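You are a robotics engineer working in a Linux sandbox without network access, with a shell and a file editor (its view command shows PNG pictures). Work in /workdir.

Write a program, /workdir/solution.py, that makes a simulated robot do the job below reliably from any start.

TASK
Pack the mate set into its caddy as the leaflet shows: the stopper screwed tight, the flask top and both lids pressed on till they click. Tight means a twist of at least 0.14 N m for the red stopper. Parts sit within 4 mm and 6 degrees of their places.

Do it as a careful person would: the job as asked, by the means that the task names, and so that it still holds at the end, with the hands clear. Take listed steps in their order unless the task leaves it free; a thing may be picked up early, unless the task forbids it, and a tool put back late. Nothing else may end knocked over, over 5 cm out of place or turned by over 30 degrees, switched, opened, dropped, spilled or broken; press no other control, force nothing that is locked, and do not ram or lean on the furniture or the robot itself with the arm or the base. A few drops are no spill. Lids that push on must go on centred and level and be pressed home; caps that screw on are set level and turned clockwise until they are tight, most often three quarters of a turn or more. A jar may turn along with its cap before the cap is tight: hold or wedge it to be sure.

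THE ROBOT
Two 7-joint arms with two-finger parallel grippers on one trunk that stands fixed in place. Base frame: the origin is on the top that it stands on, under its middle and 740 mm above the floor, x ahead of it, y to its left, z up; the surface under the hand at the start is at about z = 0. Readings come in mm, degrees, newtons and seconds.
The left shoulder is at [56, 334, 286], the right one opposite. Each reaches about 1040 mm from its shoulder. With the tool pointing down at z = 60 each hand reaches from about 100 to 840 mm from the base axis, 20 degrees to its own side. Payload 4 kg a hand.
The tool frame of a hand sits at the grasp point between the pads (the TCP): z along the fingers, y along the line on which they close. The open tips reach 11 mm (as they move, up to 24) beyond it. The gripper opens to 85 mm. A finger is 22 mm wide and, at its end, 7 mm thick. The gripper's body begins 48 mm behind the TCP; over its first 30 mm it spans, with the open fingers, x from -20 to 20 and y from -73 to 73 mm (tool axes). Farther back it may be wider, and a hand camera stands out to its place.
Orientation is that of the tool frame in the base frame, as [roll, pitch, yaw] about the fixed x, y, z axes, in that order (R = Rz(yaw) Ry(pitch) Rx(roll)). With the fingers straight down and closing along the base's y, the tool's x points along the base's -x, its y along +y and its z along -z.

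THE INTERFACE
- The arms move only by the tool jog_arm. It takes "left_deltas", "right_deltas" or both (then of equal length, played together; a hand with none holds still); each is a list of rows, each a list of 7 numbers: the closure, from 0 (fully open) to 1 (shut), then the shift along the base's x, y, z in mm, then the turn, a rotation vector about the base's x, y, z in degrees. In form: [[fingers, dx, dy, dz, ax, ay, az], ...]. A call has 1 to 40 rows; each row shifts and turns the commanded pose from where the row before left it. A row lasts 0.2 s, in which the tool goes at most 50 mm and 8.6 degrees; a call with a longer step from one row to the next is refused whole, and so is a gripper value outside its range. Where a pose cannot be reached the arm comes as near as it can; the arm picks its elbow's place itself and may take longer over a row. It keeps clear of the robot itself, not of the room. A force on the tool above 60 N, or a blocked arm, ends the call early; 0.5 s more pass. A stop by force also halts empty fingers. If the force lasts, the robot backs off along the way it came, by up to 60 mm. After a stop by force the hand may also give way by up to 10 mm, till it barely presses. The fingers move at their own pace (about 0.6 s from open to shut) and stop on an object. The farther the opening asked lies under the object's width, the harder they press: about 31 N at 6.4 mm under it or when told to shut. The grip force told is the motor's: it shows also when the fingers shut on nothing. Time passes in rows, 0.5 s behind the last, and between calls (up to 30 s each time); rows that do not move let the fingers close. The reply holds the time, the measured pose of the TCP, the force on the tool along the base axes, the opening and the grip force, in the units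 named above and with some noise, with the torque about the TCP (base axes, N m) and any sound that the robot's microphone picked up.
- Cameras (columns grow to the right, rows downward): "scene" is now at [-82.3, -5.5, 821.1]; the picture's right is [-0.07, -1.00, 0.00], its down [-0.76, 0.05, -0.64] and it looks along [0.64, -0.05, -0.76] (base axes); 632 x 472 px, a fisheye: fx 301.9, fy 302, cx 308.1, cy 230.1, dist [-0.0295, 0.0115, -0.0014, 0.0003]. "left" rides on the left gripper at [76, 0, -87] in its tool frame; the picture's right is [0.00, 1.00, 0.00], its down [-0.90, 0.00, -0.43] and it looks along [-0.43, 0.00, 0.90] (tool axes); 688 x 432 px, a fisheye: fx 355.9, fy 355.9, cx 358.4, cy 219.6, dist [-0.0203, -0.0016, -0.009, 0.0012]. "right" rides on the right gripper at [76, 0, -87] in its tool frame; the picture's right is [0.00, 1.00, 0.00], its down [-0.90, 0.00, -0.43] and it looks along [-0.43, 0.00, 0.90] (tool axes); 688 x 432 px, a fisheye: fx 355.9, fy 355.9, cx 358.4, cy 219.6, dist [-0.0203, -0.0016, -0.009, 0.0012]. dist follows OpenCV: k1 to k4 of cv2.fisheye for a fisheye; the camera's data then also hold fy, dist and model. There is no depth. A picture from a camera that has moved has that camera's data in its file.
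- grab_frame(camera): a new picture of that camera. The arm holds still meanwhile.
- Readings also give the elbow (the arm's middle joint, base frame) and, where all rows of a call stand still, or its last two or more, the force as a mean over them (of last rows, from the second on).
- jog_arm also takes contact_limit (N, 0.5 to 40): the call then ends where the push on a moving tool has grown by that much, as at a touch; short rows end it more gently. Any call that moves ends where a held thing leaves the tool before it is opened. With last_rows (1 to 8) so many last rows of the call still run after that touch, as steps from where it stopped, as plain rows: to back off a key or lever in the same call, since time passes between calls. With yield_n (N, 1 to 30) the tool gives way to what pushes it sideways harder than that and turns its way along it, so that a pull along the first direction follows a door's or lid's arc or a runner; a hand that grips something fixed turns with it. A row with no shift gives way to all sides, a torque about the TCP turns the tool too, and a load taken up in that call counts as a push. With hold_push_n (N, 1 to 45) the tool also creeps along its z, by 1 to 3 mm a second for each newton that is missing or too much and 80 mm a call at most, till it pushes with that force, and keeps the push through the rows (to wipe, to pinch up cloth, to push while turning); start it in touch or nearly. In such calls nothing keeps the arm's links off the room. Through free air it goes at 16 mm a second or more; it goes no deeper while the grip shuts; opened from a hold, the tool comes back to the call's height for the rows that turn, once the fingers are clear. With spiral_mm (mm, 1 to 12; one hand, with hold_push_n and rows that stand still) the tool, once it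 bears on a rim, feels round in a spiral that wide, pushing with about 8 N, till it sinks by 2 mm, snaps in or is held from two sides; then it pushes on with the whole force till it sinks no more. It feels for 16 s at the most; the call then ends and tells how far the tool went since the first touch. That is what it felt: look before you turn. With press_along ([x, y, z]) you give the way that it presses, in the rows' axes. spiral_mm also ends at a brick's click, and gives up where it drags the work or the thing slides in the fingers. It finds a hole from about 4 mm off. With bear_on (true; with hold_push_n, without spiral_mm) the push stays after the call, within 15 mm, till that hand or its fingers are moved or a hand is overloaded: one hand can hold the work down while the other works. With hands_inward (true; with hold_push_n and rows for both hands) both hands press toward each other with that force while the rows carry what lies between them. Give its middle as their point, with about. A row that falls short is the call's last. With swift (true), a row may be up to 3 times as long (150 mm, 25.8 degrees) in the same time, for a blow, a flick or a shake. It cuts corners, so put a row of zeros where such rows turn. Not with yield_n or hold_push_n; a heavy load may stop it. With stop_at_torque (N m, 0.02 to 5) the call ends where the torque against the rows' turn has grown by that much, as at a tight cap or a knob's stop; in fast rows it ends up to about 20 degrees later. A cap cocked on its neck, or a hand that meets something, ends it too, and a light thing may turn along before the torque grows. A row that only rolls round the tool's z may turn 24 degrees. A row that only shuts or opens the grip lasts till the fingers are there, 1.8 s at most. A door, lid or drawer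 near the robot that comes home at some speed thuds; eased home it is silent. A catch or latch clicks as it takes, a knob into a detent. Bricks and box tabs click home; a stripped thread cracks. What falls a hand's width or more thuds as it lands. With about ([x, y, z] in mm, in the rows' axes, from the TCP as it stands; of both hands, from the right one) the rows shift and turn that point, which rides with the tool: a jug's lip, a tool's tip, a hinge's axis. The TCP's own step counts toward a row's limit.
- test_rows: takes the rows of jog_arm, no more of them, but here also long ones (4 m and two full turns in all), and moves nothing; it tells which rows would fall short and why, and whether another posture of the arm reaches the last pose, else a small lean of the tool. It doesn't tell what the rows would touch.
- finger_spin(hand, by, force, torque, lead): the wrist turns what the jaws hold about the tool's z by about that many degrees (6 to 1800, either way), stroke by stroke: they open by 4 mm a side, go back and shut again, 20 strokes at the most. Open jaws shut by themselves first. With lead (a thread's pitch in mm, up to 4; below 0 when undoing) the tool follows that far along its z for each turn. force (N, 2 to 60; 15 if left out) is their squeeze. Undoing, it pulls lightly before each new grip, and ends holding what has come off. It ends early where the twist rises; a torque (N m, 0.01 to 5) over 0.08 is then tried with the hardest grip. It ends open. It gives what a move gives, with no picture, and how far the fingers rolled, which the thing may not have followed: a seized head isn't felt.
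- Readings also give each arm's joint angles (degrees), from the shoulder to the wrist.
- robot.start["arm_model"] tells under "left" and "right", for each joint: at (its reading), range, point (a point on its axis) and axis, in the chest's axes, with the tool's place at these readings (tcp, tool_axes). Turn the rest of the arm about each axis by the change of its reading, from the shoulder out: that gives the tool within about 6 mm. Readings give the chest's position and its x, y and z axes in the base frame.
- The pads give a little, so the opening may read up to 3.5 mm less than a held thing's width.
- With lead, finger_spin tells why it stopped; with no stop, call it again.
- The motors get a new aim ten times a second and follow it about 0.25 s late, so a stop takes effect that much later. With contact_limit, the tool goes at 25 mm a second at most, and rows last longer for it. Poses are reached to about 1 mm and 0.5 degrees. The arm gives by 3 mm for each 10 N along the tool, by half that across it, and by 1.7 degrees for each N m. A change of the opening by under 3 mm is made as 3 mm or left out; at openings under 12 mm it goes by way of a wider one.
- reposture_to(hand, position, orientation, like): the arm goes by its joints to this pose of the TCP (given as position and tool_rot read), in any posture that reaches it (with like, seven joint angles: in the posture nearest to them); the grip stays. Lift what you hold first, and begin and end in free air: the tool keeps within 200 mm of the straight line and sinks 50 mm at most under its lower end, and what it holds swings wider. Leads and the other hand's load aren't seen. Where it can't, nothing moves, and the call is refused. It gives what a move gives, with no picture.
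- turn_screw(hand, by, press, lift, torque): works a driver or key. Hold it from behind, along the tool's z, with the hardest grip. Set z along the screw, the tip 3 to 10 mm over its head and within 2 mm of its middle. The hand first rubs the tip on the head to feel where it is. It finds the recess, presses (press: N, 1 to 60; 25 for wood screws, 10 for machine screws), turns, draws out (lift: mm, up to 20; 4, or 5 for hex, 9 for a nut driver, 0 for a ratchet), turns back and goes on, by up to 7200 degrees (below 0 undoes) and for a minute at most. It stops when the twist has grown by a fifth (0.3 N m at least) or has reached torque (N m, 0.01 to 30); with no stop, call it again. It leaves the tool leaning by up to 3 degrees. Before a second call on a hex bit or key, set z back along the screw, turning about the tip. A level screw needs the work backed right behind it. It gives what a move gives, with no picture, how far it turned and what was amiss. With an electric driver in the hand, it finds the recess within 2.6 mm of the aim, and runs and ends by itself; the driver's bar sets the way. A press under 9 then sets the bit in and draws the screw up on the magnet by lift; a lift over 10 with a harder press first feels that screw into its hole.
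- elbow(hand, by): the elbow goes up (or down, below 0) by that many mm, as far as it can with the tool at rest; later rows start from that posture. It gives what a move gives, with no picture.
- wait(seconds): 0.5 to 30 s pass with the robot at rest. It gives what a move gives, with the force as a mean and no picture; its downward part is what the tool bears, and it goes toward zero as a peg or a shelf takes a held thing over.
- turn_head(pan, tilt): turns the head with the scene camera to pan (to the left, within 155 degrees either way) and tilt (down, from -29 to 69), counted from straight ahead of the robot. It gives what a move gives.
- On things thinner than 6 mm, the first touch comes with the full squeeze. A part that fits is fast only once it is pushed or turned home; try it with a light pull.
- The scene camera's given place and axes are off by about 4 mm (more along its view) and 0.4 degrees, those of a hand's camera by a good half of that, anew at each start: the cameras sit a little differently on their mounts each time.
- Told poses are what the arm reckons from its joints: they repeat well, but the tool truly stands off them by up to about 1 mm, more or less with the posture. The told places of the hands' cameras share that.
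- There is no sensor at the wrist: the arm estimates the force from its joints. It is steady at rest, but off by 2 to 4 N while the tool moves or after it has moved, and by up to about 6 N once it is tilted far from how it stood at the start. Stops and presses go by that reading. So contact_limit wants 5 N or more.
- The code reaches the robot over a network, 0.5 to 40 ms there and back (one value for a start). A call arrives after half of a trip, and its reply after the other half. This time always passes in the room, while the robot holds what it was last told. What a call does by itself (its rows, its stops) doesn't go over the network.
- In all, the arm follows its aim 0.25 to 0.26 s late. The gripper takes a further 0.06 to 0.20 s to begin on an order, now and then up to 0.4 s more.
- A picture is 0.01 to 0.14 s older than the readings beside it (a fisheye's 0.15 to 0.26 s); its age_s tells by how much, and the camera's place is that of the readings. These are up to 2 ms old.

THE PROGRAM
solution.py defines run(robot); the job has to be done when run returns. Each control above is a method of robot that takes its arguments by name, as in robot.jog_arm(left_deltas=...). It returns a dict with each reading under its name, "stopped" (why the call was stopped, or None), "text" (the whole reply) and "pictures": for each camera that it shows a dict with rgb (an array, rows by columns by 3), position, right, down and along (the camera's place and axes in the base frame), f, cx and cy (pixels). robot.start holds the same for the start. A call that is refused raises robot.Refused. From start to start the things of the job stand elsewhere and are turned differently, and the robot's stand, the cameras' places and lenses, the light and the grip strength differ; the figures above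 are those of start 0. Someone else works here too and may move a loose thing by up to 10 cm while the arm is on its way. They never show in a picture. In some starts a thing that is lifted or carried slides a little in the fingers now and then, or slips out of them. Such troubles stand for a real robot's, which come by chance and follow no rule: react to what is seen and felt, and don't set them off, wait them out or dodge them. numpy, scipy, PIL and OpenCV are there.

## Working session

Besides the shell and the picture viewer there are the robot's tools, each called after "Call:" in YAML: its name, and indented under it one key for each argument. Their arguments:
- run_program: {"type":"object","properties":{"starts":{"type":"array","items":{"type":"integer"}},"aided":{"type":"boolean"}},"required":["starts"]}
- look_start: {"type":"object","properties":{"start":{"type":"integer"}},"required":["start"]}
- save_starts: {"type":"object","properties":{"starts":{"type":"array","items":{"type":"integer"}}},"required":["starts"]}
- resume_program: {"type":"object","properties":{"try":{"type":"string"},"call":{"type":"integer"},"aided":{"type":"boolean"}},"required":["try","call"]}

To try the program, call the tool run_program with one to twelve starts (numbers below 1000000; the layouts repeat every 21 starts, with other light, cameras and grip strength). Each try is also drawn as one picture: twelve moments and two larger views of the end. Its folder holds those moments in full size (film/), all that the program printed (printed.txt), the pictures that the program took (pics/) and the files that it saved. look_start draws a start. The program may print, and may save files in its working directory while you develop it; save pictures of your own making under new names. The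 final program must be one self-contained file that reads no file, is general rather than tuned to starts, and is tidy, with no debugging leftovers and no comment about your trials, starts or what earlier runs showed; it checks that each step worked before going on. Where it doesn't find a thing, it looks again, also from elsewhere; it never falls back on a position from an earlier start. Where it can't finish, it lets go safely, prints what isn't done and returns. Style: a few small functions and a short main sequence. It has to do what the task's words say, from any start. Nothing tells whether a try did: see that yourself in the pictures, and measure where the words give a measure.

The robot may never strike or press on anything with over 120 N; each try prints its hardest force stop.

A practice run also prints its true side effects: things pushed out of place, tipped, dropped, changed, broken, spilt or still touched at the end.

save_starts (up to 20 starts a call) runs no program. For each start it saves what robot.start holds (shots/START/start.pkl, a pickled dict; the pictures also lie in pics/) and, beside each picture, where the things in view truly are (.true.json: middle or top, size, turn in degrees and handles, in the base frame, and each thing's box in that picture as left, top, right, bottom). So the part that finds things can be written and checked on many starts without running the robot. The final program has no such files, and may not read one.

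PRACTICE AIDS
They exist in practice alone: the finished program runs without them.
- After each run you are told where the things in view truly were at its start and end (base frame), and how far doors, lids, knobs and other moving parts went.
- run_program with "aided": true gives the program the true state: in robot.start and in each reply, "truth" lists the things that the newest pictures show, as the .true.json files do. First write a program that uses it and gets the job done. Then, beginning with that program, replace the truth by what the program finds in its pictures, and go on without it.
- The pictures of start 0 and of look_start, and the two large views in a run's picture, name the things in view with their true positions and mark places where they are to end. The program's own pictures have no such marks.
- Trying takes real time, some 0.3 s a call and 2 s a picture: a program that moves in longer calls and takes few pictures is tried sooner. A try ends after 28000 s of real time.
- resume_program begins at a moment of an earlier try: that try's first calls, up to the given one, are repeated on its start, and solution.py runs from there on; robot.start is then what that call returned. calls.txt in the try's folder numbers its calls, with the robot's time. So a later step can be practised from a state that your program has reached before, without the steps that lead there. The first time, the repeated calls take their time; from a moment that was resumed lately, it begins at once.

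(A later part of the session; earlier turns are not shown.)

```bash
cd /workdir && cat src/e_vision.py src/f_search.py
```

```text
# ---------------------------------------------------------------- measuring by edges

def unblocked(local, balls):
    """Whether the sight from a camera to points passes some balls; all in the camera's frame."""
    balls = balls[balls[:, 2] > 0.3 * norm(balls[:, :3])]
    along = np.minimum(unit(local) @ balls[:, :3].T, norm(local)[..., None])
    return (norm(balls[:, :3]) ** 2 - along ** 2 > (balls[:, 3] + 2.5) ** 2).all(-1)


def softened(rgb):
    return cv2.GaussianBlur(cv2.cvtColor(rgb / np.float32(255), cv2.COLOR_RGB2Lab), (0, 0), 0.7)


class View:
    """A fisheye picture, the poses of its camera and its hand, and the balls (x, y, z, radius) that block its sight."""

    def __init__(self, picture, place, balls, tool=None):
        self.place, self.tool, self.rgb = place, tool, picture["rgb"]
        balls = np.c_[self.local(balls[:, :3]), balls[:, 3]]
        self.blockers = balls[balls[:, 2] > 0.3 * norm(balls[:, :3])]
        self.focal, self.centre = np.array([picture["f"], picture["fy"]]), np.array([picture["cx"], picture["cy"]])
        self.bend = np.r_[picture["dist"][::-1], 1]
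        self.grain = max(0.35, np.percentile(norm(np.diff(softened(self.rgb)[::3, 100:-100], axis=1)), 35))

    @cached_property
    def lab(self):
        return softened(self.rgb)

    def local(self, points):
        return (points - self.place[:3, 3]) @ self.place[:3, :3]

    def pixels(self, local):
        off = np.maximum(np.hypot(local[..., 0], local[..., 1]), 1e-6)
        theta = np.arctan2(off, local[..., 2])
        return self.centre + self.focal * local[..., :2] * (theta * np.polyval(self.bend, theta ** 2) / off)[..., None]

    def project(self, points):
        return self.pixels(self.local(points))

    def sees(self, points, solids=()):
        local = self.local(points)
        pixels, size = self.pixels(local), np.array(self.rgb.shape[1::-1])
        seen = (pixels > 4).all(-1) & (pixels < size - 5).all(-1) & (local[..., 2] > 0.56 * norm(local))
        rays = points[..., None, :] + unit(self.place[:3, 3] - points)[..., None, :] * np.arange(2.0, 300, 9)[:, None]
        return seen & unblocked(local, self.blockers) & (clearance(rays, 0, solids, table=-100) > 1.5)

    @cached_property
    def maps(self):
        """Layers from 0 to 255: edges in eight directions, then each paint."""
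        dx, dy = (cv2.Sobel(softened(self.rgb), -1, *way) / 4 for way in ((1, 0), (0, 1)))
        strong = np.maximum(np.sqrt((dx * dx + dy * dy).sum(-1)) / self.grain - 2, 0)
        normal = np.arctan2(2 * (dx * dy).sum(-1), (dx * dx - dy * dy).sum(-1))
        layers = []
        for a in np.arange(8, dtype=np.float32) * np.pi / 4:
            edge = cv2.dilate(strong / (strong + 10) * np.maximum(np.cos(normal - a), 0) ** 2, np.ones((3, 3)))
            layers.append(1.6 * cv2.GaussianBlur(edge, (0, 0), 1.2) - cv2.blur(edge, (21, 21)))
        hue, rich, _ = cv2.split(cv2.cvtColor(cv2.GaussianBlur(self.rgb / np.float32(255), (0, 0), 0.8), cv2.COLOR_RGB2HSV))
        for low, high, pale, deep in PAINTS.values():
            off_hue = np.radians(np.maximum(np.abs(wrap(hue - (low + high) / 2)) - (high - low) / 2, 0)) * rich
            layers.append(np.exp(-(off_hue ** 2 + (rich - np.clip(rich, pale, deep)) ** 2) / 0.045 ** 2))
        return np.array([np.uint8(255 * np.clip(layer, 0, 1)) for layer in layers])

    def mask(self, things):
        """Leaves the robot and these things out of a search."""
        self.free = np.zeros(self.rgb.shape[:2], np.uint8)
        cv2.circle(self.free, self.centre.astype(int).tolist(), int(self.focal[0] * 0.96), 1, -1)
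        for *centre, radius in self.blockers:
            size = self.focal[0] * np.arcsin(min(1, (radius + 2.5) / norm(centre)))
            cv2.circle(self.free, self.pixels(np.array(centre)).astype(int).tolist(), int(size), 0, -1)
        for thing in things:
            local = self.local(thing.hull())
            if (local[:, 2] > 0).sum() > 2:
                cv2.fillConvexPoly(self.free, cv2.convexHull(self.pixels(local[local[:, 2] > 0]).astype(np.int32)), 0)
        self.free[[0, -1]] = self.free[:, [0, -1]] = 0

    def look_up(self, layers, pixels):
        """What the maps hold at pixels (0 to 1), and whether the sight is free there."""
        columns, rows = np.moveaxis(np.clip(pixels + 0.5, 0, np.array(self.free.shape[::-1]) - 1).astype(int), -1, 0)
        free = self.free[rows, columns]
        return self.maps[layers, rows, columns] * free / 255, free

    def sample(self, image, pixels):
        flat = pixels.reshape(len(pixels), -1, 2).astype(np.float32)
        found = cv2.remap(image, flat, None, cv2.INTER_LINEAR, borderMode=cv2.BORDER_REPLICATE)
        return found.reshape(pixels.shape[:-1] + image.shape[2:])

    def edges_across(self, pixels, normals, reach):
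        """The offsets along each normal at which there is an edge, and how sure each is (0 to 1)."""
        steps = np.arange(-reach - 1, reach + 1.1, 0.5)
        lines = pixels[:, None, None] + normals[:, None, None] * steps[:, None, None]
        lines = lines + (normals[:, ::-1] * (1, -1))[:, None, None] * np.array([-1.3, 0, 1.3])[:, None]
        colours = self.sample(self.lab, lines).mean(2)
        slope = norm(colours[:, 2:] - colours[:, :-2]) / self.grain
        before, at, after = slope[:, :-2], slope[:, 1:-1], slope[:, 2:]
        peak = (at >= before) & (at > after)
        offsets = steps[2:-2] + 0.25 * np.where(peak, (before - after) / np.minimum(before - 2 * at + after, -1e-6), 0)
        strong = np.maximum(at - 1.2, 0)
        return offsets, peak * strong / (strong + 2.5)


def nudge(amounts):
    """The pose for a small shift (mm) and turn (degrees)."""
    return pose(amounts[..., :3]) @ turn(0, amounts[..., 3]) @ turn(1, amounts[..., 4]) @ turn(2, amounts[..., 5])


def fit(thing, place, views, give, solids=(), frame=None, mount_give=0.0):
    """Moves a thing's outline onto the edges in the views.

    give: how far it may shift and turn along the axes of frame (else the base's, at its middle);
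    mount_give: the same for the camera. Gives the pose, the share of the outline that is met in the worst view,
    and the camera's correction.
    """
    frame = pose(apply(place, [UP * thing.height / 2])[0]) if frame is None else frame
    scale, inner = np.r_[give, np.zeros(6) + mount_give], np.linalg.inv(frame) @ place
    state, probes = np.zeros(12), np.r_[np.zeros((1, 12)), np.eye(12) * 0.01]
    for blur in (6, 6, 4, 4, 2.5, 2.5, 1.5, 1.5, 1, 1, 0.7, 0.7):
        amounts = (state + probes) * scale
        places, mounts = frame @ nudge(amounts[:, :6]) @ inner, nudge(amounts[:, 6:])
        rows, misses, weights, shares = [np.eye(12)], [-state], [np.ones(12)], []
        for view in views:
            to_camera = np.linalg.inv(view.place @ mounts) @ places
            points, tangents = thing.outline(np.linalg.inv(to_camera[0])[:3, 3])
            seen = view.sees(apply(places[0], points), solids)
            if seen.sum() < 20:
                continue
            pixels = view.pixels(apply(to_camera, points[seen]))
            along = view.pixels(apply(to_camera[0], (points + tangents)[seen])) - pixels[0]
            normals, length = unit(along[:, ::-1] * (1, -1)), np.minimum(norm(along), 1.0)
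            offsets, sure = view.edges_across(pixels[0], normals, int(2.5 * blur + 1))
            pull = sure * np.exp(-0.5 * (offsets / blur) ** 2)
            pick = np.arange(len(pull)), pull.argmax(1)
            rows.append(((pixels[1:] - pixels[0]) * normals).sum(-1).T / 0.01)
            misses.append(offsets[pick])
            weights.append(pull[pick] * length / (2 * blur) ** 2)
            shares.append(np.average(np.minimum(2 * pull[pick], 1), weights=length))
        rows, misses, weights = np.vstack(rows), np.concatenate(misses), np.concatenate(weights)
        state += np.linalg.solve(rows.T * weights @ rows, rows.T @ (weights * misses))
    return frame @ nudge(state[:6] * scale[:6]) @ inner, min(shares, default=0.0), nudge(state[6:] * scale[6:])


# ---------------------------------------------------------------- searching

PITCH, TABLE = 6.0, (670, 400, 1)
FLOOR_PLAN = np.stack(np.meshgrid(np.arange(-240, 1200, PITCH), np.arange(-1100, 1100, PITCH), [0.0]), -1)[:, :, 0]


def paint_plan(paint, region, height, views):
    """For each cell in a region of the floor plan, the share of the views that show a paint at a height over it."""
    points, plan = FLOOR_PLAN[region] + UP * height, np.zeros(region.shape)
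    total, count = 0.0, 0.4
    for view in views:
        share, free = view.look_up(8 + list(PAINTS).index(paint), view.project(points))
        weight = free * np.minimum(1, 500 / norm(view.local(points))) ** 2
        total, count = total + share * weight, count + weight
    plan[region] = total / count
    return plan


def find_table(view):
    """The table's top as a box: the one of its size that covers most of its paint."""
    view.mask([])
    plan = paint_plan("table", np.ones(FLOOR_PLAN.shape[:2], bool), 0, [view])[::2, ::2] > 0.15
    offsets = np.stack(np.meshgrid(*[np.arange(-66, 67) * 2 * PITCH] * 2, [0]), -1)[:, :, 0]
    fits = []
    for heading in range(0, 180, 2):
        shape = Solid(turn(2, heading), TABLE).distance(offsets) < 0
        cover = cv2.filter2D(plan * 1.0, -1, shape / shape.sum(), borderType=cv2.BORDER_CONSTANT)
        fits.append((cover.max(), heading, FLOOR_PLAN[::2, ::2].reshape(-1, 3)[cover.argmax()]))
    _, heading, middle = max(fits)
    return Solid(pose(middle) @ turn(2, heading), TABLE)


def evidence(thing, places, views):
    """How well edges and paints bear out a thing at each of the places (0 to 1)."""
    total, count = np.zeros((2, len(places))), np.full(len(places), 0.5)
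    keys = apply(places, [thing.key])[:, 0]
    for view in views:
        seen = view.look_up(0, view.project(keys))[1] | (not isinstance(thing, Part)) > 0
        if not seen.any():
            continue
        to_camera = np.linalg.inv(view.place) @ places[seen]
        facing, points, tangents, spots, paints, beside = thing.patterns(np.linalg.inv(to_camera)[:, :3, 3])
        pixels, ahead, spots, beside = (view.pixels(apply(to_camera @ facing, some))
                                        for some in (points, points + tangents, spots, beside))
        normals = np.arctan2(ahead[..., 0] - pixels[..., 0], pixels[..., 1] - ahead[..., 1])
        looks = [view.look_up(np.round(normals * 8 / np.pi).astype(int) % 8, pixels), view.look_up(8 + paints, spots),
                 view.look_up(8 + list(PAINTS).index(thing.paint), beside)]
        edges, inside, outside = (found.sum(1) / (free.sum(1) + 0.5) for found, free in looks)
        weight = (looks[0][1].mean(1) * np.minimum(1, 500 / norm(view.local(keys[seen])))) ** 2
        total[:, seen] += weight * np.array([edges, inside - 0.7 * outside])
        count[seen] += weight
    edges, paint = total / count
    return np.sqrt((edges + 0.05) * np.maximum(paint + 0.3, 0.01) / 1.365)


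def distinct(thing, places, scores, count, apart):
    """The best of the places, leaving out those that are like a better one."""
    ends = apply(places, [thing.key, (0, 0, 0), UP * thing.height, (100 * (not isinstance(thing, Part)), 0, 0)])
    left, kept = scores + 1e-6, []
    while len(kept) < count and left.max() > 0:
        kept.append(left.argmax())
        left[norm(ends - ends[kept[-1]]).max(1) < apart] = 0
    return places[kept], scores[kept]


def search(thing, views, region, known):
    """The likeliest places of a thing over a region of the floor plan, with their evidence, the best first."""
    dice, guesses = np.random.default_rng(0), []
    for view in views:
        view.mask(known)
    for stances in thing.stances():
        keys, stride = apply(stances, [thing.key])[:, 0], 1 + int(thing.radius / 40)
        plan = cv2.GaussianBlur(paint_plan(thing.paint, region, keys[0, 2], views), (0, 0), thing.radius / PITCH / 2.5)
        plan, cells = plan[::stride, ::stride].ravel(), FLOOR_PLAN[::stride, ::stride].reshape(-1, 3)
        best = np.argsort(-plan)[:min(5000 // len(stances), 1500, 1 + (plan > 0.35 * plan.max()).sum())]
        guesses.append(shifted(stances, cells[best, None] - keys * (1, 1, 0)).reshape(-1, 4, 4))
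    places = np.concatenate(guesses)
    scores = np.concatenate([evidence(thing, some, views) for some in np.array_split(places, 6)]) * thing.likelihood(places)
    places, scores = distinct(thing, places, scores, 24, max(10, thing.radius / 2))
    stir = np.array([3, 3, 2.5, *[min(6, 400 / thing.height)] * 3] if isinstance(thing, Part) else [8, 8, 0, 0, 0, 3])
    for size in (1.5, 1.5, 1, 1, 0.7, 0.7, 0.5, 0.3):
        pivots = pose(apply(places, [thing.key]))
        tries = pivots @ nudge(dice.normal(0, size, (len(places), 14, 6)) * stir) @ np.linalg.inv(pivots) @ places[:, None]
        tries[:, 0] = places
        scores = evidence(thing, tries.reshape(-1, 4, 4), views).reshape(len(places), -1) * thing.likelihood(tries)
        places, scores = tries[np.arange(len(places)), scores.argmax(1)], scores.max(1)
    return distinct(thing, places, scores, 4, max(25, thing.radius))
```

```bash
cd /workdir && cat src/g_motion.py src/h_cell.py
```

```text
# ---------------------------------------------------------------- moving an arm

POLE = [rod((0, 0, 0), (0, 0, 130), 50), rod((-15, 0, 100), (-40, 0, 760), 40), rod((-70, 0, 740), (-70, 0, 880), 80),
        Solid(pose((-300, 0, 450)), (280, 10, 450))]
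REST = np.array([-60.0, -5, 0, 100, 0, 75])
LIMB_MARGIN, TRAVEL_MARGIN = 12.0, 20.0


class Setback(Exception):
    """A step didn't work, and may be tried afresh."""


def approach(heading, lean, roll, back):
    """Tool poses that point at the origin from so far back, leaning from upright towards a heading."""
    return turn(2, heading) @ turn(1, lean + 180) @ turn(2, roll) @ pose(-np.multiply.outer(back, UP))


class Arm(Linkage):
    def __init__(self, cell, side):
        super().__init__(cell.robot.start, side)
        self.cell, self.side, self.mount = cell, side, CAMERA
        self.closure, self.load, self.grip, self.gripped, self.misses = 0.0, None, None, 0.0, 0

    def read(self, what):
        return np.array(self.cell.reply[f"{self.side}_{what}"], float)

    @property
    def joints(self):
        return self.read("joint angles")

    @property
    def at(self):
        return pose(self.read("position"), Rotation.from_euler("xyz", self.read("tool_rot"), degrees=True).as_matrix())

    @property
    def other(self):
        return next(arm for arm in self.cell.arms if arm is not self)

    def solids(self, joints=None):
        elbow, wrist, tool = self.frames(self.joints if joints is None else joints)
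        return [rod(self.shoulder * (1, 1, 0), self.shoulder, 5, 55), rod(self.shoulder, elbow, 5, 70),
                rod(elbow, wrist, 5, 60), rod(wrist, apply(tool, [(0, 0, -150)])[0], 5, 45),
                Solid(tool @ pose((0, 0, -45)), (18, 68, 58), 5), Solid(tool @ pose((60, 0, -125)), (32, 44, 40), 8)]

    def balls(self):
        centres, radii, _ = self.limb_balls(self.joints)
        hand, column = hand_balls(self.read("width")), np.linspace(self.shoulder * (1, 1, 0), self.shoulder, 6)
        return np.c_[np.r_[centres, column, apply(self.at, hand[:, :3])], np.r_[radii, [48] * 6, hand[:, 3]]]

    def limb_room(self, joints, solids):
        centres, radii, _ = self.limb_balls(joints)
        room = np.minimum(clearance(centres[..., 1:, :], radii[1:], solids),
                          clearance(centres[..., 12:, :], radii[12:], self.solids()[:1]))
        return np.minimum(room - LIMB_MARGIN, (centres[..., 0] + 260).min(-1))

    def hand_room(self, tools, balls, solids, table=0.0):
        return clearance(apply(tools, balls[:, :3]), balls[:, 3], solids + self.solids()[:1], table)

    def obstacles(self, *without):
        return self.cell.solids(*without) + POLE + self.other.solids()

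    def room(self, joints):
        """The free air round the arm in each posture, and round its load even if that slides."""
        balls, solids, tools = hand_balls(self.read("width")), self.obstacles(), self.frames(joints)[2]
        room = np.minimum(self.limb_room(joints, solids) + LIMB_MARGIN / 2, self.hand_room(tools, balls, solids, BOARD))
        for slid in (0, 30) if self.load else ():
            room = np.minimum(room, self.hand_room(shifted(tools, -UP * slid), self.load.balls(self.grip), solids, BOARD))
        return room

    def postures(self, paths, solids):
        """For each path of tool poses, the handiest posture at each of its poses, and a cost (inf: none)."""
        twists, bends = grid(TWISTS, (1, -1))
        joints = self.solve(paths[:, None], twists[:, None], bends[:, None])
        slack, bent = self.slack(joints).min(-1), np.abs(joints[..., 5]).min(-1)
        smooth = np.abs(np.diff(joints, axis=-2, prepend=joints[..., :1, :])).max((-1, -2)) < 45
        usable = (slack > 6) & smooth & (bent > 8)
        room = np.full(slack.shape, -1.0)
        room[usable] = self.limb_room(joints[usable], solids).min(-1)
        effort = np.abs(joints[..., 0, :] - self.joints) @ (1, 1, 1, 1, 0.7, 0.7, 0.7)
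        cost = (effort / 250 + np.abs(twists) / 100 + shortfall(slack, 25) / 12 + shortfall(room, 35) / 25
                + shortfall(bent, 25) / 12)
        cost = np.where(room > 0, cost, np.inf)
        best = np.arange(len(paths)), cost.argmin(1)
        return joints[best], cost[best]

    def lifted(self, joints, tools, lift):
        """Postures like these that hold the tool over the poses; the same where there are none."""
        found = self.solve(shifted(tools, UP * lift), joints[:, 2], np.sign(joints[:, 5]))
        return np.where(((self.slack(found) > 3) & (np.abs(found - joints).max(1) < 70))[:, None], found, joints)

    def ways(self, goal):
        """Ways from here to a posture: low and straight ones first, then by postures like that of rest."""
        here, dice = self.joints, np.random.default_rng(0)
        count = 3 + int(np.abs((goal - here) * (1, 1, 1, 1, 0.7, 0.7, 0.3)).max() / 45)
        plain = np.linspace(here, goal, count)
        tools = self.frames(plain)[2]
        chord = pose(np.linspace(tools[0, :3, 3], tools[-1, :3, 3], count), tools[:, :3, :3])
        if count == 3 and norm(chord[1, :3, 3] - tools[1, :3, 3]) < 25:
            yield plain[::2]
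        for lift, course in product((0, 25, 50, 80, 120, 170, 230, 300), (chord, tools)):
            vias = self.lifted(plain, course, lift)
            yield np.r_[[here], vias[1:-1], [goal]]
            yield np.r_[[here], vias, [goal]]
        for attempt in range(120):
            ends = self.lifted(plain, tools, dice.choice([50, 100, 180]))
            pull = dice.uniform(0.3, 1) * np.array([0, 1, 1, 1, attempt % 2, attempt % 2, 0])
            vias = plain + pull * (np.r_[REST, 0] - plain - (0, 10, 0, 20, 0, 0, 0)) + dice.normal(0, 4 + attempt // 8, 7)
            yield np.r_[[here, ends[0]], np.clip(vias, self.low + 4, self.high - 4), [ends[-1], goal]]

    def route(self, goal):
        """The first way that runs well clear and keeps a load as upright as at its ends, else the best free one."""
        ends, best, least = np.array([self.joints, goal]), None, np.inf
        tight, places = self.room(ends) - 1.5, self.frames(ends)[2][:, :3, 3]
        for number, way in enumerate(self.ways(goal)):
            joints = np.vstack([np.linspace(a, b, 3 + int(np.abs(b - a).sum() / 3)) for a, b in zip(way, way[1:])])
            tools, room = self.frames(joints)[2], self.room(joints)
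            wanted = np.minimum(TRAVEL_MARGIN, (tight + 0.15 * norm(tools[:, None, :3, 3] - places)).min(1))
            tilts = angle((tools @ self.grip)[:, :3, 2], UP) if self.load else np.zeros(1)
            flaws = shortfall(room, wanted).max() + shortfall(max(tilts[0], tilts[-1]) + 30, tilts.max()) / 10
            if (room >= np.minimum(wanted - 3, 8)).all() and flaws < least:
                best, least = way, flaws
            if least <= number // 33 * 2:
                break
        return best

    def travel(self, goal, tool=None):
        """Goes to a posture by the joints; False if there is no way."""
        way = self.route(goal)
        if way is None:
            return False
        for number, stop in enumerate(way[1:], 2):
            target = tool if number == len(way) and tool is not None else self.frames(stop)[2]
            try:
                self.do("reposture_to", hand=self.side, position=target[:3, 3].tolist(), like=stop.tolist(),
                        orientation=Rotation.from_matrix(target[:3, :3]).as_euler("xyz", degrees=True).tolist())
            except self.cell.robot.Refused:
                return False
            if self.cell.reply["stopped"]:
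                raise Setback(f"the {self.side} arm was stopped on its way")
        return True

    def go(self, paths, costs, keep_off=()):
        """Goes to the start of the best of these paths, and tells which it is."""
        usable = np.flatnonzero(np.isfinite(costs))
        joints, effort = self.postures(paths[usable], self.obstacles() + list(keep_off))
        total = costs[usable] + effort
        total[np.isfinite(total)] += np.where(self.room(joints[np.isfinite(total), 0]) < 3, np.inf, 0)
        for best in np.argsort(total)[:6]:
            if np.isfinite(total[best]) and self.travel(joints[best, 0], paths[usable[best], 0]):
                return usable[best]
        raise Setback(f"the {self.side} arm finds no way")

    def park(self):
        if np.abs(self.joints[:6] - REST).max() > 12:
            self.travel(np.r_[REST, np.clip(self.joints[6], -150, 150)])

    def do(self, control, **arguments):
        reply = self.cell.reply = getattr(self.cell.robot, control)(**arguments)
        self.cell.snapped |= "snap" in str(reply.get("heard"))
        if self.load and self.read("width") < self.gripped / 2:
            part, self.load = self.load, None
            part.place, part.lost = self.at @ self.grip, True
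            raise Setback(f"the {part.name} slipped out of the fingers")
        return reply

    def jog(self, rows, **options):
        rows = [[self.closure, *map(float, row)] for row in rows]
        return self.do("jog_arm", **{f"{self.side}_deltas": rows}, **options)

    def slide(self, goal, step=20.0, **options):
        """Moves the tool straight to a pose."""
        here = self.at
        shift = goal[:3, 3] - here[:3, 3]
        spin = Rotation.from_matrix(goal[:3, :3] @ here[:3, :3].T).as_rotvec(degrees=True)
        count = int(min(38, 1 + max(norm(shift) / step, norm(spin) / 5)))
        return self.jog([np.r_[shift, spin] / count] * count + [np.zeros(6)], **options)

    def feel(self, shift, force=8):
        """Moves the tool slowly until it touches; True if it did."""
        count = 1 + int(norm(shift) / 4)
        return bool(self.jog([np.r_[shift / count, 0, 0, 0]] * count, contact_limit=force)["stopped"])

    def fingers(self, width):
        self.closure = float(np.clip(1 - width / OPEN, 0, 1))
        return self.jog([np.zeros(6)] * 3)

    def look(self):
        self.do("wait", seconds=0.5)
        picture, self.cell.last = self.cell.robot.grab_frame(camera=self.side)["pictures"][self.side], self
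        axes = Rotation.from_matrix(np.c_[picture["right"], picture["down"], picture["along"]]).as_matrix()
        tool = pose(self.read("position"), axes @ CAMERA[:3, :3].T)
        return View(picture, tool @ self.mount, self.cell.robot_balls(), tool)

    def look_at(self, target, distance, prefer, *without):
        """Looks at a point from a free spot about so far off; prefer gives a cost for camera poses."""
        heading, lean, roll, extra = grid(range(0, 360, 45), (3, 20, 35, 50), range(0, 360, 60), (0, 50, 120))
        tools = pose(target) @ approach(heading, lean, roll, distance + extra)
        cameras = tools @ self.mount
        sights = target + unit(cameras[:, None, :3, 3] - target) * np.arange(25, distance + 80, 12)[:, None]
        room = self.hand_room(tools, hand_balls(self.read("width")), self.obstacles(), BOARD)
        costs = extra / 70 + lean / 60 + shortfall(clearance(sights, 0, self.obstacles(*without)), 15) / 5 + prefer(cameras)
        self.go(tools[:, None], np.where(room > TRAVEL_MARGIN, costs, np.inf))
        return self.look()


# ---------------------------------------------------------------- knowing where things are

PRESENT, LIKELY = 0.45, 0.42
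SEARCH_ORDER = ("stopper", "green lid", "flask", "green tin", "gourd", "white lid", "white tin", "flask top", "brush", "straw")
Seat = namedtuple("Seat", "host place entry")
FIT_INTO = {"stopper": ("flask", 161, 4), "flask top": ("flask", 141, 42),
            "green lid": ("green tin", 91, 9), "white lid": ("white tin", 76, 9)}


class Cell:
    """The robot, and all that it knows about its table."""

    def __init__(self, robot):
        self.robot, self.reply, self.snapped, self.last = robot, robot.start, False, None
        self.arms = [Arm(self, "left"), Arm(self, "right")]
        self.caddy, self.leaflet, self.parts = Caddy(), Leaflet(), {part.name: part for part in make_parts()}
        self.clutter, self.table, self.bare, self.tried = [Solid(pose(), (2000, 2000, 270))], None, None, Counter()

    def things(self, *without):
        without += tuple(arm.load for arm in self.arms)
        return [thing for thing in (self.leaflet, self.caddy, *self.parts.values())
                if thing.place is not None and not thing.lost and thing not in without]

    def solids(self, *without):
        return self.clutter + [solid for thing in self.things(*without) for solid in thing.solids()]

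    def robot_balls(self):
        return np.vstack([np.linspace((0, 0, 40, 52), (-35, 0, 640, 40), 14)] + [arm.balls() for arm in self.arms])

    def region(self, around=None, reach=0.0):
        """The cells of the floor plan that lie on the table, within the arms' reach or near a thing."""
        reached = np.min([norm(FLOOR_PLAN - arm.shoulder) for arm in self.arms], 0) < 1100
        near = True if around is None else norm((FLOOR_PLAN - around.middle)[..., :2]) < reach
        return (self.table.distance(FLOOR_PLAN) < 0) & reached & near

    def settle(self, thing, place):
        """Takes a new place for a thing; what is packed goes along with the caddy."""
        for part in self.parts.values():
            if thing is self.caddy and part.packed:
                part.place = place @ np.linalg.inv(thing.place) @ part.place
        thing.place, thing.lost = place, False


def seat_of(cell, part):
    """What takes a part, the pose in which it comes to rest there, and how far above that it goes in."""
    if part.name in Caddy.POCKETS:
        return Seat(cell.caddy, cell.caddy.place @ pose((*Caddy.POCKETS[part.name][:2], 12)), 34)
    host, height, entry = FIT_INTO[part.name]
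    return Seat(cell.parts[host], cell.parts[host].place @ pose(UP * height), entry)


def measure_caddy(cell, views, host=None, hiding=()):
    """Measures the caddy, which is about where it was, and a part in it if that shows."""
    caddy = cell.caddy
    place, share, _ = fit(caddy, caddy.place, views, (3, 3, 1.5, 0.1, 0.1, 1.5), cell.solids(caddy) + list(hiding))
    if share < PRESENT:
        caddy.lost = True
        raise Setback("the caddy isn't where it was")
    cell.settle(caddy, place)
    if isinstance(host, Part):
        place, share, _ = fit(host, host.place, views, (1, 1, 0.7, 0.7, 0.7, 0), cell.solids(host) + list(hiding))
        host.place = place if share > PRESENT else host.place


def sits(cell, part, views):
    """Whether the views show a part in its seat; if so, it counts as packed."""
    seat, part.packed = seat_of(cell, part), False
    if norm((part.place - seat.place)[:2, 3]) > 25:
        return False
    measure_caddy(cell, views)
    seat = seat_of(cell, part)
    place, share, _ = fit(part, seat.place, views, (1.5, 1.5, 2, 3, 3, 0), cell.solids(part))
    for view in views:
        view.mask([])
    offset = np.linalg.inv(seat.place) @ place
    if min(share, evidence(part, place[None], views)[0] + 0.1) > PRESENT and angle(offset[:3, 2], UP) < 6:
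        part.place, part.packed = place, norm(offset[:2, 3]) < 4 and offset[2, 3] < 4
    return part.packed


def sweep(cell, region, depth, views):
    """Adds views from above till each cell of a region has been in sight about so many times."""
    spots = FLOOR_PLAN[::6, ::6][region[::6, ::6]] + UP * 30
    kernel = np.exp(-(norm(spots[:, None] - spots) / 220) ** 2)
    kernel /= kernel.sum(1).max()
    hope = np.ones(len(spots))

    def need():
        sights = np.zeros(len(spots))
        for view in views:
            view.mask([thing for thing in [cell.leaflet] if thing.place is not None])
            sights += view.look_up(0, view.project(spots))[1] * np.minimum(1, 500 / norm(view.local(spots))) ** 2
        return np.minimum(shortfall(sights, depth), 1) * hope

    def gain(cameras):
        x, y, z = np.moveaxis(apply(np.linalg.inv(cameras), spots), -1, 0)
        covered = ((np.abs(x) < 1.1 * z) & (np.abs(y + 0.22 * z) < 0.38 * z) & (z < 600)) @ wanted
        return -3 * covered / (covered.max() + 1e-6)

    for arm in sorted((arm for arm in cell.arms if not arm.load), key=lambda arm: norm(spots.mean(0) - arm.at[:3, 3])):
        own = norm(spots - arm.shoulder) < (np.inf if arm.other.load else norm(spots - arm.other.shoulder) + 60)
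        for _ in range(8):
            wanted = need()
            worth = own * (kernel @ wanted)
            if worth.max() < 0.22:
                break
            best = np.argmax(np.where(worth > 0.22, worth - norm(spots - arm.at[:3, 3]) / 1200, -9))
            hope *= 1 - 0.5 * kernel[best] / kernel[best].max()
            arm.other.park()
            with suppress(Setback):
                views.append(arm.look_at(spots[best], 310, gain))
    return views


def find_clutter(cell, views):
    """Boxes round the heap of cloth and round the block in which the straw and the brush stand."""
    boxes = []
    for view in views:
        view.mask(cell.things())
    for height, top, fringe in ((10, 45, 8), (65, 115, 28)):
        count, labels = cv2.connectedComponents(np.uint8(paint_plan("blue", cell.region(), height, views) > 0.45))
        for blob in (FLOOR_PLAN[labels == label] for label in range(1, count)):
            if len(blob) > 150:
                middle, size, heading = cv2.minAreaRect(np.float32(blob[:, :2]))
                boxes.append(Solid(pose((*middle, 0)) @ turn(2, heading), (*(np.array(size) / 2 - fringe), top)))
    straw, brush = (cell.parts[name].place[:3, 3] * (1, 1, 0) for name in ("straw", "brush"))
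    if norm(straw - brush) < 80:
        boxes.append(Solid(pose((straw + brush) / 2) @ turn(2, np.degrees(np.arctan2(*(straw - brush)[1::-1]))), (52, 14, 38)))
    return boxes


def survey(cell):
    """Finds the table, and on it the leaflet, the caddy and every part."""
    for arm in cell.arms:
        arm.slide(shifted(arm.at, UP * shortfall(arm.at[2, 3], 325)), 30)
    for arm in cell.arms:
        arm.park()
    cell.robot.turn_head(pan=0, tilt=58)
    cell.robot.wait(seconds=0.5)
    picture = cell.robot.grab_frame(camera="scene")["pictures"]["scene"]
    place = pose(picture["position"], np.c_[picture["right"], picture["down"], picture["along"]])
    views = [View(picture, place, cell.robot_balls())]
    cell.table = find_table(views[0])
    sweep(cell, cell.region(), 1.3, views)
    cell.leaflet.place = search(cell.leaflet, views, cell.region(), [])[0][0]
    sweep(cell, cell.region() & (cell.leaflet.solids()[1].distance(FLOOR_PLAN) > 0), 2.0, views)
    for thing in (cell.leaflet, cell.caddy, *(cell.parts[name] for name in SEARCH_ORDER)):
        thing.place = search(thing, views, cell.region(), cell.things(thing))[0][0]
    cell.clutter = find_clutter(cell, views)
    cell.bare = cv2.distanceTransform(np.uint8(paint_plan("table", cell.region(), 0, views) > 0.4), cv2.DIST_L2, 3) * PITCH


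def identify(cell, thing, views, mount_give=0.0):
    """Measures a thing in close views, at its last place or near it; gives the camera's correction."""
    guesses = [*search(thing, views, cell.region(thing, 140), cell.things(thing))[0][:3], thing.place]
    give = (5, 5, 0.7, 0.1, 0.1, 3)
    if isinstance(thing, Part):
        flip = pose(UP * thing.height) @ turn(1, 180)
        guesses += [guess @ flip for guess in guesses[::len(guesses) - 1] if 60 < angle(guess[:3, 2], UP) < 120]
        give = (5, 5, 5, 10, 10, 10)
    fits = [fit(thing, guess, views, give, cell.solids(thing), mount_give=mount_give) for guess in guesses]
    places, shares, corrections = map(np.array, zip(*fits))
    likeness = evidence(thing, places, views) * thing.likelihood(places)
    best = np.argmax(shares * likeness)
    if shares[best] < PRESENT or likeness[best] < LIKELY:
        thing.lost = True
        raise Setback(f"the {thing.name} isn't where it was")
    cell.settle(thing, places[best])
    return corrections[best]


def find_again(cell, thing, reach):
    """Looks for a thing that isn't where it was thought to be."""
    thing.lost, region = True, cell.region(thing, reach)
    for arm in cell.arms:
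        if not arm.load:
            arm.fingers(OPEN)
    places, scores = search(thing, sweep(cell, region, 2.0, []), region, cell.things(thing))
    cell.settle(thing, places[0])


def look_round(arm, thing, count):
    """Close views of a thing, from different sides and with the hand turned different ways."""
    distance, views = 150 if thing is arm.cell.caddy else 70 + thing.height / 2, []

    def from_elsewhere(cameras):
        apart = [angle(cameras[:, :3, 3] - thing.middle, view.place[:3, 3] - thing.middle) for view in views]
        turned = [angle(cameras[:, :3, 0], view.place[:3, 0]) for view in views]
        return shortfall(np.min(apart, 0), 40) / 6 + (count > 2) * shortfall(np.min(turned, 0), 80) / 20 if views else 0

    arm.other.park()
    arm.fingers(OPEN)
    for _ in range(count):
        views.append(arm.look_at(thing.middle, distance, from_elsewhere, thing))
    return views


def inspect(arm, part):
    """Measures a part from two sides, and gives the views."""
    for _ in range(2):
        target, views = part.middle, look_round(arm, part, 2)
        if sits(arm.cell, part, views):
            break
        identify(arm.cell, part, views)
        if norm(part.middle - target) < 45:
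            break
    return views


def calibrate(arm):
    """Learns how the hand's camera truly sits, from views of the caddy."""
    views = look_round(arm, arm.cell.caddy, 3)
    arm.mount = arm.mount @ identify(arm.cell, arm.cell.caddy, views, mount_give=(2, 2, 2, 0.3, 0.3, 0.3))
```

```bash
cd /workdir && cat src/i_plan.py src/j_steps.py
```

```text
# ---------------------------------------------------------------- choosing grasps

SPINS, DETOURS = turn(2, np.arange(0, 360, 15)), (3.5, 5)
Grasp = namedtuple("Grasp", "cost tool width kind")


def spare_seats(cell, part):
    """Places on the bare table, near the caddy, in which a part may be set down: standing, or else lying."""
    spots = FLOOR_PLAN[cell.bare > 25 + part.height / 3]
    spots = spots[clearance(spots[:, None] + UP * 30, 0, cell.solids(part) + POLE, -100) > 55]
    ease = np.minimum(*(np.abs(norm(spots - arm.shoulder) - 580) for arm in cell.arms)) + norm(spots - cell.caddy.middle) / 2
    standing, lying = [], []
    while len(standing) < 4 and np.isfinite(ease).any():
        spot = spots[ease.argmin()]
        ease[norm(spots - spot) < 130] = np.inf
        standing.append(pose(spot))
        for arm in cell.arms:
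            place = upright(spot + UP * part.radius, (arm.shoulder - spot) * (1, 1, 0))
            lying.append(place @ pose(-UP * part.height / 2))
    return [Seat(None, place, 0) for place in standing[:4 * (not part.thin)]], [Seat(None, place, 0) for place in lying]


def foot_in_sight(part, tool, width):
    """The share of a held part's foot ring that the hand's camera sees."""
    camera, hand, ring = tool @ CAMERA, hand_balls(width), circle(part.profile[0, 0], 5)[0]
    local = apply(np.linalg.inv(camera), ring)
    seen = part.shows(ring, camera[:3, 3]) & (np.abs(local[:, 1]) < 0.62 * local[:, 2])
    return np.mean(seen & unblocked(local, np.c_[apply(np.linalg.inv(CAMERA), hand[:, :3]), hand[:, 3]]))


def grasps(part, leans=(0, 12, 25, 37, 50, 62, 75, 88)):
    """Ways to hold a part, in its own frame, the best first."""
    found = []
    for low, high in part.bands:
        width = 2 * part.radius_at((low + high) / 2 + 1)
        tip, hand = tip_reach(width), hand_balls(width + 2)
        heights = np.linspace(low + 5, high - 3, 3 + int((high - low) / 18))
        height, depth, lean, roll = grid(heights, (4, 10, 17), leans, (0, 180))
        tools = pose(np.outer(height, UP)) @ approach(0, lean, roll, tip - depth)
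        line = apply(np.linalg.inv(tools), np.outer(np.linspace(low, high, 90), UP))
        on_pads = (np.abs(line[..., 0]) < 10.5) & (np.abs(line[..., 2] - tip + 19) < 18.5)
        contact = on_pads.mean(1) * (high - low)
        deepest = np.where(on_pads, tip - line[..., 2], 0).max(1)
        gaps = part.gap(apply(tools, hand[:, :3])) - hand[:, 3]
        lever = np.abs(height - part.height / 2) * np.sin(np.radians(max(angle(part.place[:3, 2], UP), 10)))
        cost = (lean / 35 + 14 / (contact + 1) + shortfall(deepest, 12) / 5 + shortfall(gaps[:, hand[:, 2] < -45].min(1), 8) / 4
                + lever * part.radius / 500)
        usable = (contact > 6) & (gaps.min(1) > 0.4) & ((lean > 0) | (roll == 0))
        found += [Grasp(cost[k] + 4 * shortfall(foot_in_sight(part, tools[k], width), 0.3), tools[k], width,
                        (part.name, lean[k], roll[k])) for k in np.flatnonzero(usable)]
    return sorted(found, key=lambda grasp: grasp.cost)


def room_cost(room):
    return np.where(room > 1, shortfall(room, 12) / 3, np.inf)


def backed(tools, distance):
    return tools @ pose(-UP * distance)


def pick_paths(arm, part, grasp, solids):
    """Paths (before, at and over the part) for each way round it, and their costs."""
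    tools = part.place @ SPINS @ grasp.tool
    table = np.clip(part.lowest(part.place), 0, BOARD) - 2 * part.thin
    opened = arm.hand_room(backed(tools[:, None], np.array([[0], [25], [50], [75]])), hand_balls(grasp.width + 18), solids, table)
    shut = arm.hand_room(shifted(tools[:, None], UP * [[0], [25], [50]]), hand_balls(grasp.width), solids, table)
    paths = np.stack([backed(tools, 75), tools, shifted(tools, UP * 50)], 1)
    return paths, room_cost(np.minimum(opened.min(1), shut.min(1)))


def put_paths(arm, part, grip, width, seat, solids):
    """Paths (over the seat, at it and away from it) for each way round it, and their costs."""
    tools = seat.place @ SPINS @ np.linalg.inv(grip)
    heights = seat.entry + np.arange(50, 250, 20)
    load = part.balls(np.eye(4))
    clear = clearance(apply(shifted(seat.place, np.outer(heights, UP)), load[:, :3]), load[:, 3], solids) > 45
    over = heights[clear.argmax()]
    shut = arm.hand_room(shifted(tools[:, None], np.outer(np.linspace(0, over, 6), UP)), hand_balls(width), solids)
    opened = arm.hand_room(backed(tools[:, None], np.array([[0], [25], [50], [75]])), hand_balls(width + 12), solids)
    paths = np.stack([shifted(tools, UP * over), tools, backed(tools, 75)], 1)
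    return paths, room_cost(np.minimum(opened.min(1), shut.min(1)))


def least_cost(arm, paths, costs, solids):
    usable = np.isfinite(costs)
    return (costs[usable] + arm.postures(paths[usable], solids)[1]).min() if usable.any() else np.inf


def best_move(cell, part, seats, arms, ready, least):
    """The arm, grasp and seat by which a part is moved most easily, and the cost; None unless it is under least."""
    best, solids = None, cell.solids(part) + POLE
    for grasp, arm in product(grasps(part), arms):
        around = solids + arm.other.solids(np.r_[REST, 0])
        cost = grasp.cost + 1.2 * cell.tried[arm, grasp.kind] + 0.8 * cell.tried[arm, part] + (ready is arm.other)
        cost += least_cost(arm, *pick_paths(arm, part, grasp, around), around) if cost + 1.2 < least else np.inf
        for seat in seats if cost + 0.6 < least else ():
            paths, costs = put_paths(arm, part, np.linalg.inv(grasp.tool), grasp.width, seat, around)
            total = cost + least_cost(arm, paths, costs, around)
            best, least = ((arm, grasp, seat), total) if total < least else (best, least)
    return best, least


def plan_move(cell, part, arms, ready=None):
    """The best move to a part's seat or, where that is awkward, to a spare place from which it will be easier."""
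    best, least = best_move(cell, part, [seat_of(cell, part)], arms, ready, 20)
    for seats, detour in zip(spare_seats(cell, part), DETOURS) if least > 7.5 else ():
        other, cost = best_move(cell, part, seats, arms, ready, least - detour)
        best, least = (other, cost + detour) if other else (best, least)
    return best


# ---------------------------------------------------------------- the steps

TRIES = 8
ORDER = ("flask", "stopper", "flask top", "white tin", "green tin", "green lid", "white lid", "gourd", "straw", "brush")


def measure_grip(arm, view, grasped):
    """Finds the load between the fingers, as it was grasped unless it has clearly slid; gives the share met."""
    part = arm.load
    starts = [grasped] + [pose(-slid * view.tool[2, :3]) @ arm.grip for slid in range(0, min(45, int(part.height * 0.6)), 6)]
    starts += [turn(1, tilt) @ arm.grip for tilt in (-16, -8, 8, 16)]
    gives = [(1.5, 0.4, 1, 0.4, 2, 0)] + [(3, 0.5, 5, 0.5, 6, 0)] * (len(starts) - 1)
    fits = [fit(part, view.tool @ start, [view], give, arm.cell.solids(), view.tool) for start, give in zip(starts, gives)]
    best = np.argmax([share + 0.05 * (number == 0) for number, (_, share, _) in enumerate(fits)])
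    arm.grip = np.linalg.inv(view.tool) @ fits[best][0]
    return fits[best][1]


def reach_for(arm, part, grasp, views, keep_off=()):
    """Shuts the fingers on a part, after a last look at it."""
    cell = arm.cell
    arm.fingers(min(OPEN, grasp.width + 18))
    paths, costs = pick_paths(arm, part, grasp, arm.obstacles(part) + list(keep_off))
    tool = np.linalg.inv(part.place) @ paths[arm.go(paths, costs, keep_off), 1]
    views = [*views, arm.look()]
    if part.packed:
        measure_caddy(cell, views)
    give = (1, 1, 0.7, 0.7, 0.7, 0) if part.packed else (3, 3, 3, 5, 5, 5)
    place, share, _ = fit(part, part.place, views, give, cell.solids(part))
    if share < PRESENT:
        raise Setback(f"the {part.name} isn't where it was")
    cell.settle(part, place)
    arm.slide(backed(place @ tool, 50))
    arm.slide(place @ tool, 8, contact_limit=12)
    if norm((arm.at - place @ tool)[:3, 3]) > 5:
        raise Setback(f"the hand met something on its way to the {part.name}")
    arm.fingers(0)
    if abs(arm.read("width") - grasp.width) > 4:
        raise Setback(f"the fingers didn't close on the {part.name}")


def pick(arm, part, grasp, views):
    arm.cell.tried.update([(arm, grasp.kind), (arm, part)])
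    reach_for(arm, part, grasp, views)
    grip = np.linalg.inv(arm.at) @ part.place
    touch = np.linalg.inv(grasp.tool)[:3, 3] @ grip[:3, 2]
    squared = upright(grip[:3, 3] - touch * grip[:3, 2], grip[:3, 2] * (1, 0, 1)) @ pose(UP * touch)
    squared[1, 3] = 0
    arm.load, arm.grip, arm.gripped, arm.misses, part.packed = part, squared, arm.read("width"), 0, False
    arm.slide(shifted(arm.at, UP * 50), 12)
    measure_grip(arm, arm.look(), arm.grip)


def over(arm, seat, gap):
    """The tool's pose, turned as little as may be, with which the load hangs so far over a seat."""
    tools = shifted(seat.place, UP * (seat.entry + gap)) @ turn(2, np.arange(0, 360, 0.5)) @ np.linalg.inv(arm.grip)
    return tools[np.argmax((tools[:, :3, :3] * arm.at[:3, :3]).sum((1, 2)))]


def line_up(arm):
    """Brings the load just over its seat, looking at both on the way down."""
    cell, part, views, grasped = arm.cell, arm.load, [], arm.grip
    for gap in (35, 8):
        arm.slide(over(arm, seat_of(cell, part), gap), 15)
        views.append(arm.look())
        if measure_grip(arm, views[-1], grasped) < PRESENT:
            raise Setback(f"the {part.name} has shifted in the fingers")
        measure_caddy(cell, views, seat_of(cell, part).host, part.solids(views[-1].tool @ arm.grip))
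    arm.slide(over(arm, seat_of(cell, part), 3), 15)


def lower(arm, seat):
    """Lets the load down into its seat, feeling round for the way in if it lands on the rim; True if it is in."""
    def short():
        return (arm.at @ arm.grip)[2, 3] - seat.place[2, 3]

    allowed = min(seat.entry - 1, 5 + 5 * (seat.host is arm.cell.caddy))
    arm.feel(-UP * (short() + 8))
    if short() > allowed:
        measure_grip(arm, arm.look(), arm.grip)
    if short() > allowed:
        arm.jog([np.zeros(6)] * 3, hold_push_n=10, spiral_mm=5, press_along=[0, 0, -1])
        arm.feel(-UP * (short() + 4))
    return short() <= allowed


def let_go(arm):
    part, arm.load = arm.load, None
    if part:
        part.place = arm.at @ arm.grip
    arm.fingers(min(OPEN, arm.read("width") + 12))
    arm.slide(backed(arm.at, 75), 15)


def carry(arm, seat):
    arm.other.park()
    arm.go(*put_paths(arm, arm.load, arm.grip, arm.gripped, seat, arm.obstacles()))


def set_down(arm, seat):
    """Sets the load down on the bare table."""
    carry(arm, seat)
    measure_grip(arm, arm.look(), arm.grip)
    arm.slide(over(arm, seat, 20), 15)
    arm.feel(-UP * 35, 6)
    let_go(arm)


def insert(arm):
    """Puts the load into its own seat, and sees that it sits there."""
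    cell, part = arm.cell, arm.load
    arm.misses += 1
    carry(arm, seat_of(cell, part))
    line_up(arm)
    if not lower(arm, seat_of(cell, part)):
        raise Setback(f"the {part.name} doesn't go in")
    let_go(arm)
    if not sits(cell, part, [arm.look()]):
        raise Setback(f"the {part.name} doesn't seem to sit right")


def move(cell, part):
    """Takes a part a step nearer to its seat, with the arm that suits best."""
    choice, seen = plan_move(cell, part, cell.arms), {}
    arm = choice[0] if choice else min(cell.arms, key=lambda arm: norm(arm.shoulder - part.middle))
    while arm not in seen:
        seen[arm] = inspect(arm, part)
        if part.packed:
            return
        choice = plan_move(cell, part, [arm] if len(seen) > 1 else cell.arms, arm)
        if not choice:
            raise Setback(f"no grasp brings the {part.name} to its place")
        arm, grasp, seat = choice
    pick(arm, part, grasp, seen[arm])
    insert(arm) if seat.host else set_down(arm, seat)


def top_paths(arm, part, width, depth, leans, solids):
    """Paths down on to a part's top, for finger tips that go so deep, and their costs."""
    heading, lean, roll = grid(range(0, 360, 30), leans, range(0, 360, 30))
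    wanted = (lean > 0) | (heading == 0)
    tools = pose(apply(part.place, [UP * part.height])[0]) @ approach(heading, lean, roll, tip_reach(width) - depth)[wanted]
    paths = np.stack([shifted(tools, UP * 60), tools], 1)
    return paths, room_cost(arm.hand_room(paths, hand_balls(width), solids).min(1)) + lean[wanted] / 10


def press(cell, part):
    """Presses a cap home with the shut fingers, till it clicks."""
    def paths_for(arm):
        return top_paths(arm, part, 0, 0, (0, 10, 20), cell.solids(part, seat_of(cell, part).host) + POLE)

    arm = min(cell.arms, key=lambda arm: least_cost(arm, *paths_for(arm), cell.solids() + POLE) - 2 * (arm is cell.last))
    arm.other.park()
    arm.fingers(0)
    paths, costs = paths_for(arm)
    arm.slide(shifted(paths[arm.go(paths, costs), 1], UP * 8))
    free = arm.read("wrist_force")[2]
    arm.feel(-UP * 16)
    for _ in range(9):
        push = arm.read("wrist_force")[2] - free
        if cell.snapped or push > 48:
            break
        arm.jog([(0, 0, -min(4, (53 - push) * 0.3), 0, 0, 0)] + [np.zeros(6)] * 3)
    arm.slide(shifted(arm.at, UP * 75))
    if not cell.snapped:
        part.packed = False
        raise Setback(f"the {part.name} didn't click")


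def plan_screwing(cell):
    """Which arm turns the stopper, the room that it takes, and the grasp by which the other holds the flask."""
    flask, stopper = cell.parts["flask"], cell.parts["stopper"]
    best, least = None, np.inf
    for turner in cell.arms:
        solids = cell.solids(flask, stopper) + POLE
        paths, costs = top_paths(turner, stopper, 44, 13, (0,), solids)
        joints, effort = turner.postures(paths, solids)
        way = np.argmin(costs + effort + np.abs(joints[:, 1, 6]) / 200)
        if not np.isfinite(effort[way]):
            continue
        busy = turner.solids(joints[way, 1]) + [rod(*apply(paths[way, 1], [(0, 0, -45), (0, 0, -180)]), 100)]
        for grasp in grasps(flask, (55, 65, 75, 88)):
            holding = pick_paths(turner.other, flask, grasp, solids + busy)
            cost = effort[way] + least_cost(turner.other, *holding, solids + busy) + cell.tried[turner.other, grasp.kind]
            best, least = ((turner, busy, grasp), cost) if cost < least else (best, least)
    return best


def screw(cell):
    """Holds the flask with one hand and screws the stopper tight with the other."""
    flask, stopper = cell.parts["flask"], cell.parts["stopper"]
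    choice = plan_screwing(cell)
    if not choice:
        raise Setback("the flask can't be held while the stopper is turned")
    turner, busy, grasp = choice
    cell.tried[turner.other, grasp.kind] += 1
    turner.park()
    reach_for(turner.other, flask, grasp, [], busy)
    turner.fingers(60)
    paths, costs = top_paths(turner, stopper, 35, 13, (0,), turner.obstacles(stopper))
    tool = paths[turner.go(paths, costs), 1]
    before = stopper.middle
    stopper.place, share, _ = fit(stopper, stopper.place, [turner.look()], (3, 3, 0.7, 1, 1, 0), cell.solids(stopper))
    if share < PRESENT:
        stopper.packed = False
        raise Setback("the stopper isn't on the flask")
    turner.slide(shifted(tool, stopper.middle - before), 10, contact_limit=12)
    turner.fingers(0)
    tight = False
    for _ in range(4):
        reply = turner.do("finger_spin", hand=turner.side, by=1300, force=25, torque=0.3, lead=4)
        if tight := "torque asked" in str(reply["stopped"]):
            break
    turner.closure = 1 - float(turner.read("width")) / OPEN
    let_go(turner)
    turner.park()
    let_go(turner.other)
    stopper.place = flask.place @ pose(UP * 152)
    if not tight:
        raise Setback("the stopper didn't get tight")


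def set_aside(arm):
    """Sets the load down in the handiest spare place."""
    part, solids = arm.load, arm.obstacles()
    seats = [(seat, detour) for group, detour in zip(spare_seats(arm.cell, part), DETOURS) for seat in group]
    costs = [detour + least_cost(arm, *put_paths(arm, part, arm.grip, arm.gripped, seat, solids), solids) for seat, detour in seats]
    set_down(arm, seats[np.argmin(costs)][0])


def recover(cell):
    """Draws the hands back after a setback, and looks for what is lost."""
    for arm in cell.arms:
        if arm.load:
            arm.slide(shifted(arm.at, UP * min(50, shortfall(arm.load.lowest(arm.at @ arm.grip), 230))), 12)
        elif arm.room(arm.joints) < TRAVEL_MARGIN:
            let_go(arm)
    for thing in (cell.caddy, *cell.parts.values()):
        if thing.lost:
            find_again(cell, thing, 300)


def pack(cell, part):
    """Brings a part to its seat and makes it fast there."""
    for arm in cell.arms:
        if arm.load:
            insert(arm) if arm.misses < 3 else set_aside(arm)
    for _ in range(4):
        if not part.packed:
            move(cell, part)
    if not part.packed:
        raise Setback(f"the {part.name} gets no nearer to its place")
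    if part.name == "stopper":
        screw(cell)
    elif part.name in FIT_INTO:
        press(cell, part)
    cell.snapped = False


def persist(cell, step, *arguments):
    """Does a step, afresh after each setback; False if it never works."""
    for _ in range(TRIES):
        try:
            step(*arguments)
            return True
        except (Setback, cell.robot.Refused) as setback:
            print("Setback:", setback)
            with suppress(Setback, cell.robot.Refused):
                recover(cell)
    return False


def run(robot):
    cell, order = Cell(robot), list(ORDER)
    ready = persist(cell, survey, cell) and all(persist(cell, calibrate, arm) for arm in cell.arms)
    while ready and order and persist(cell, pack, cell, cell.parts[order[0]]):
        order.pop(0)
    for arm in cell.arms:
        with suppress(Setback):
            arm.park()
    print("Not done: " + ", ".join(order) if order else "The mate set is packed.")
```

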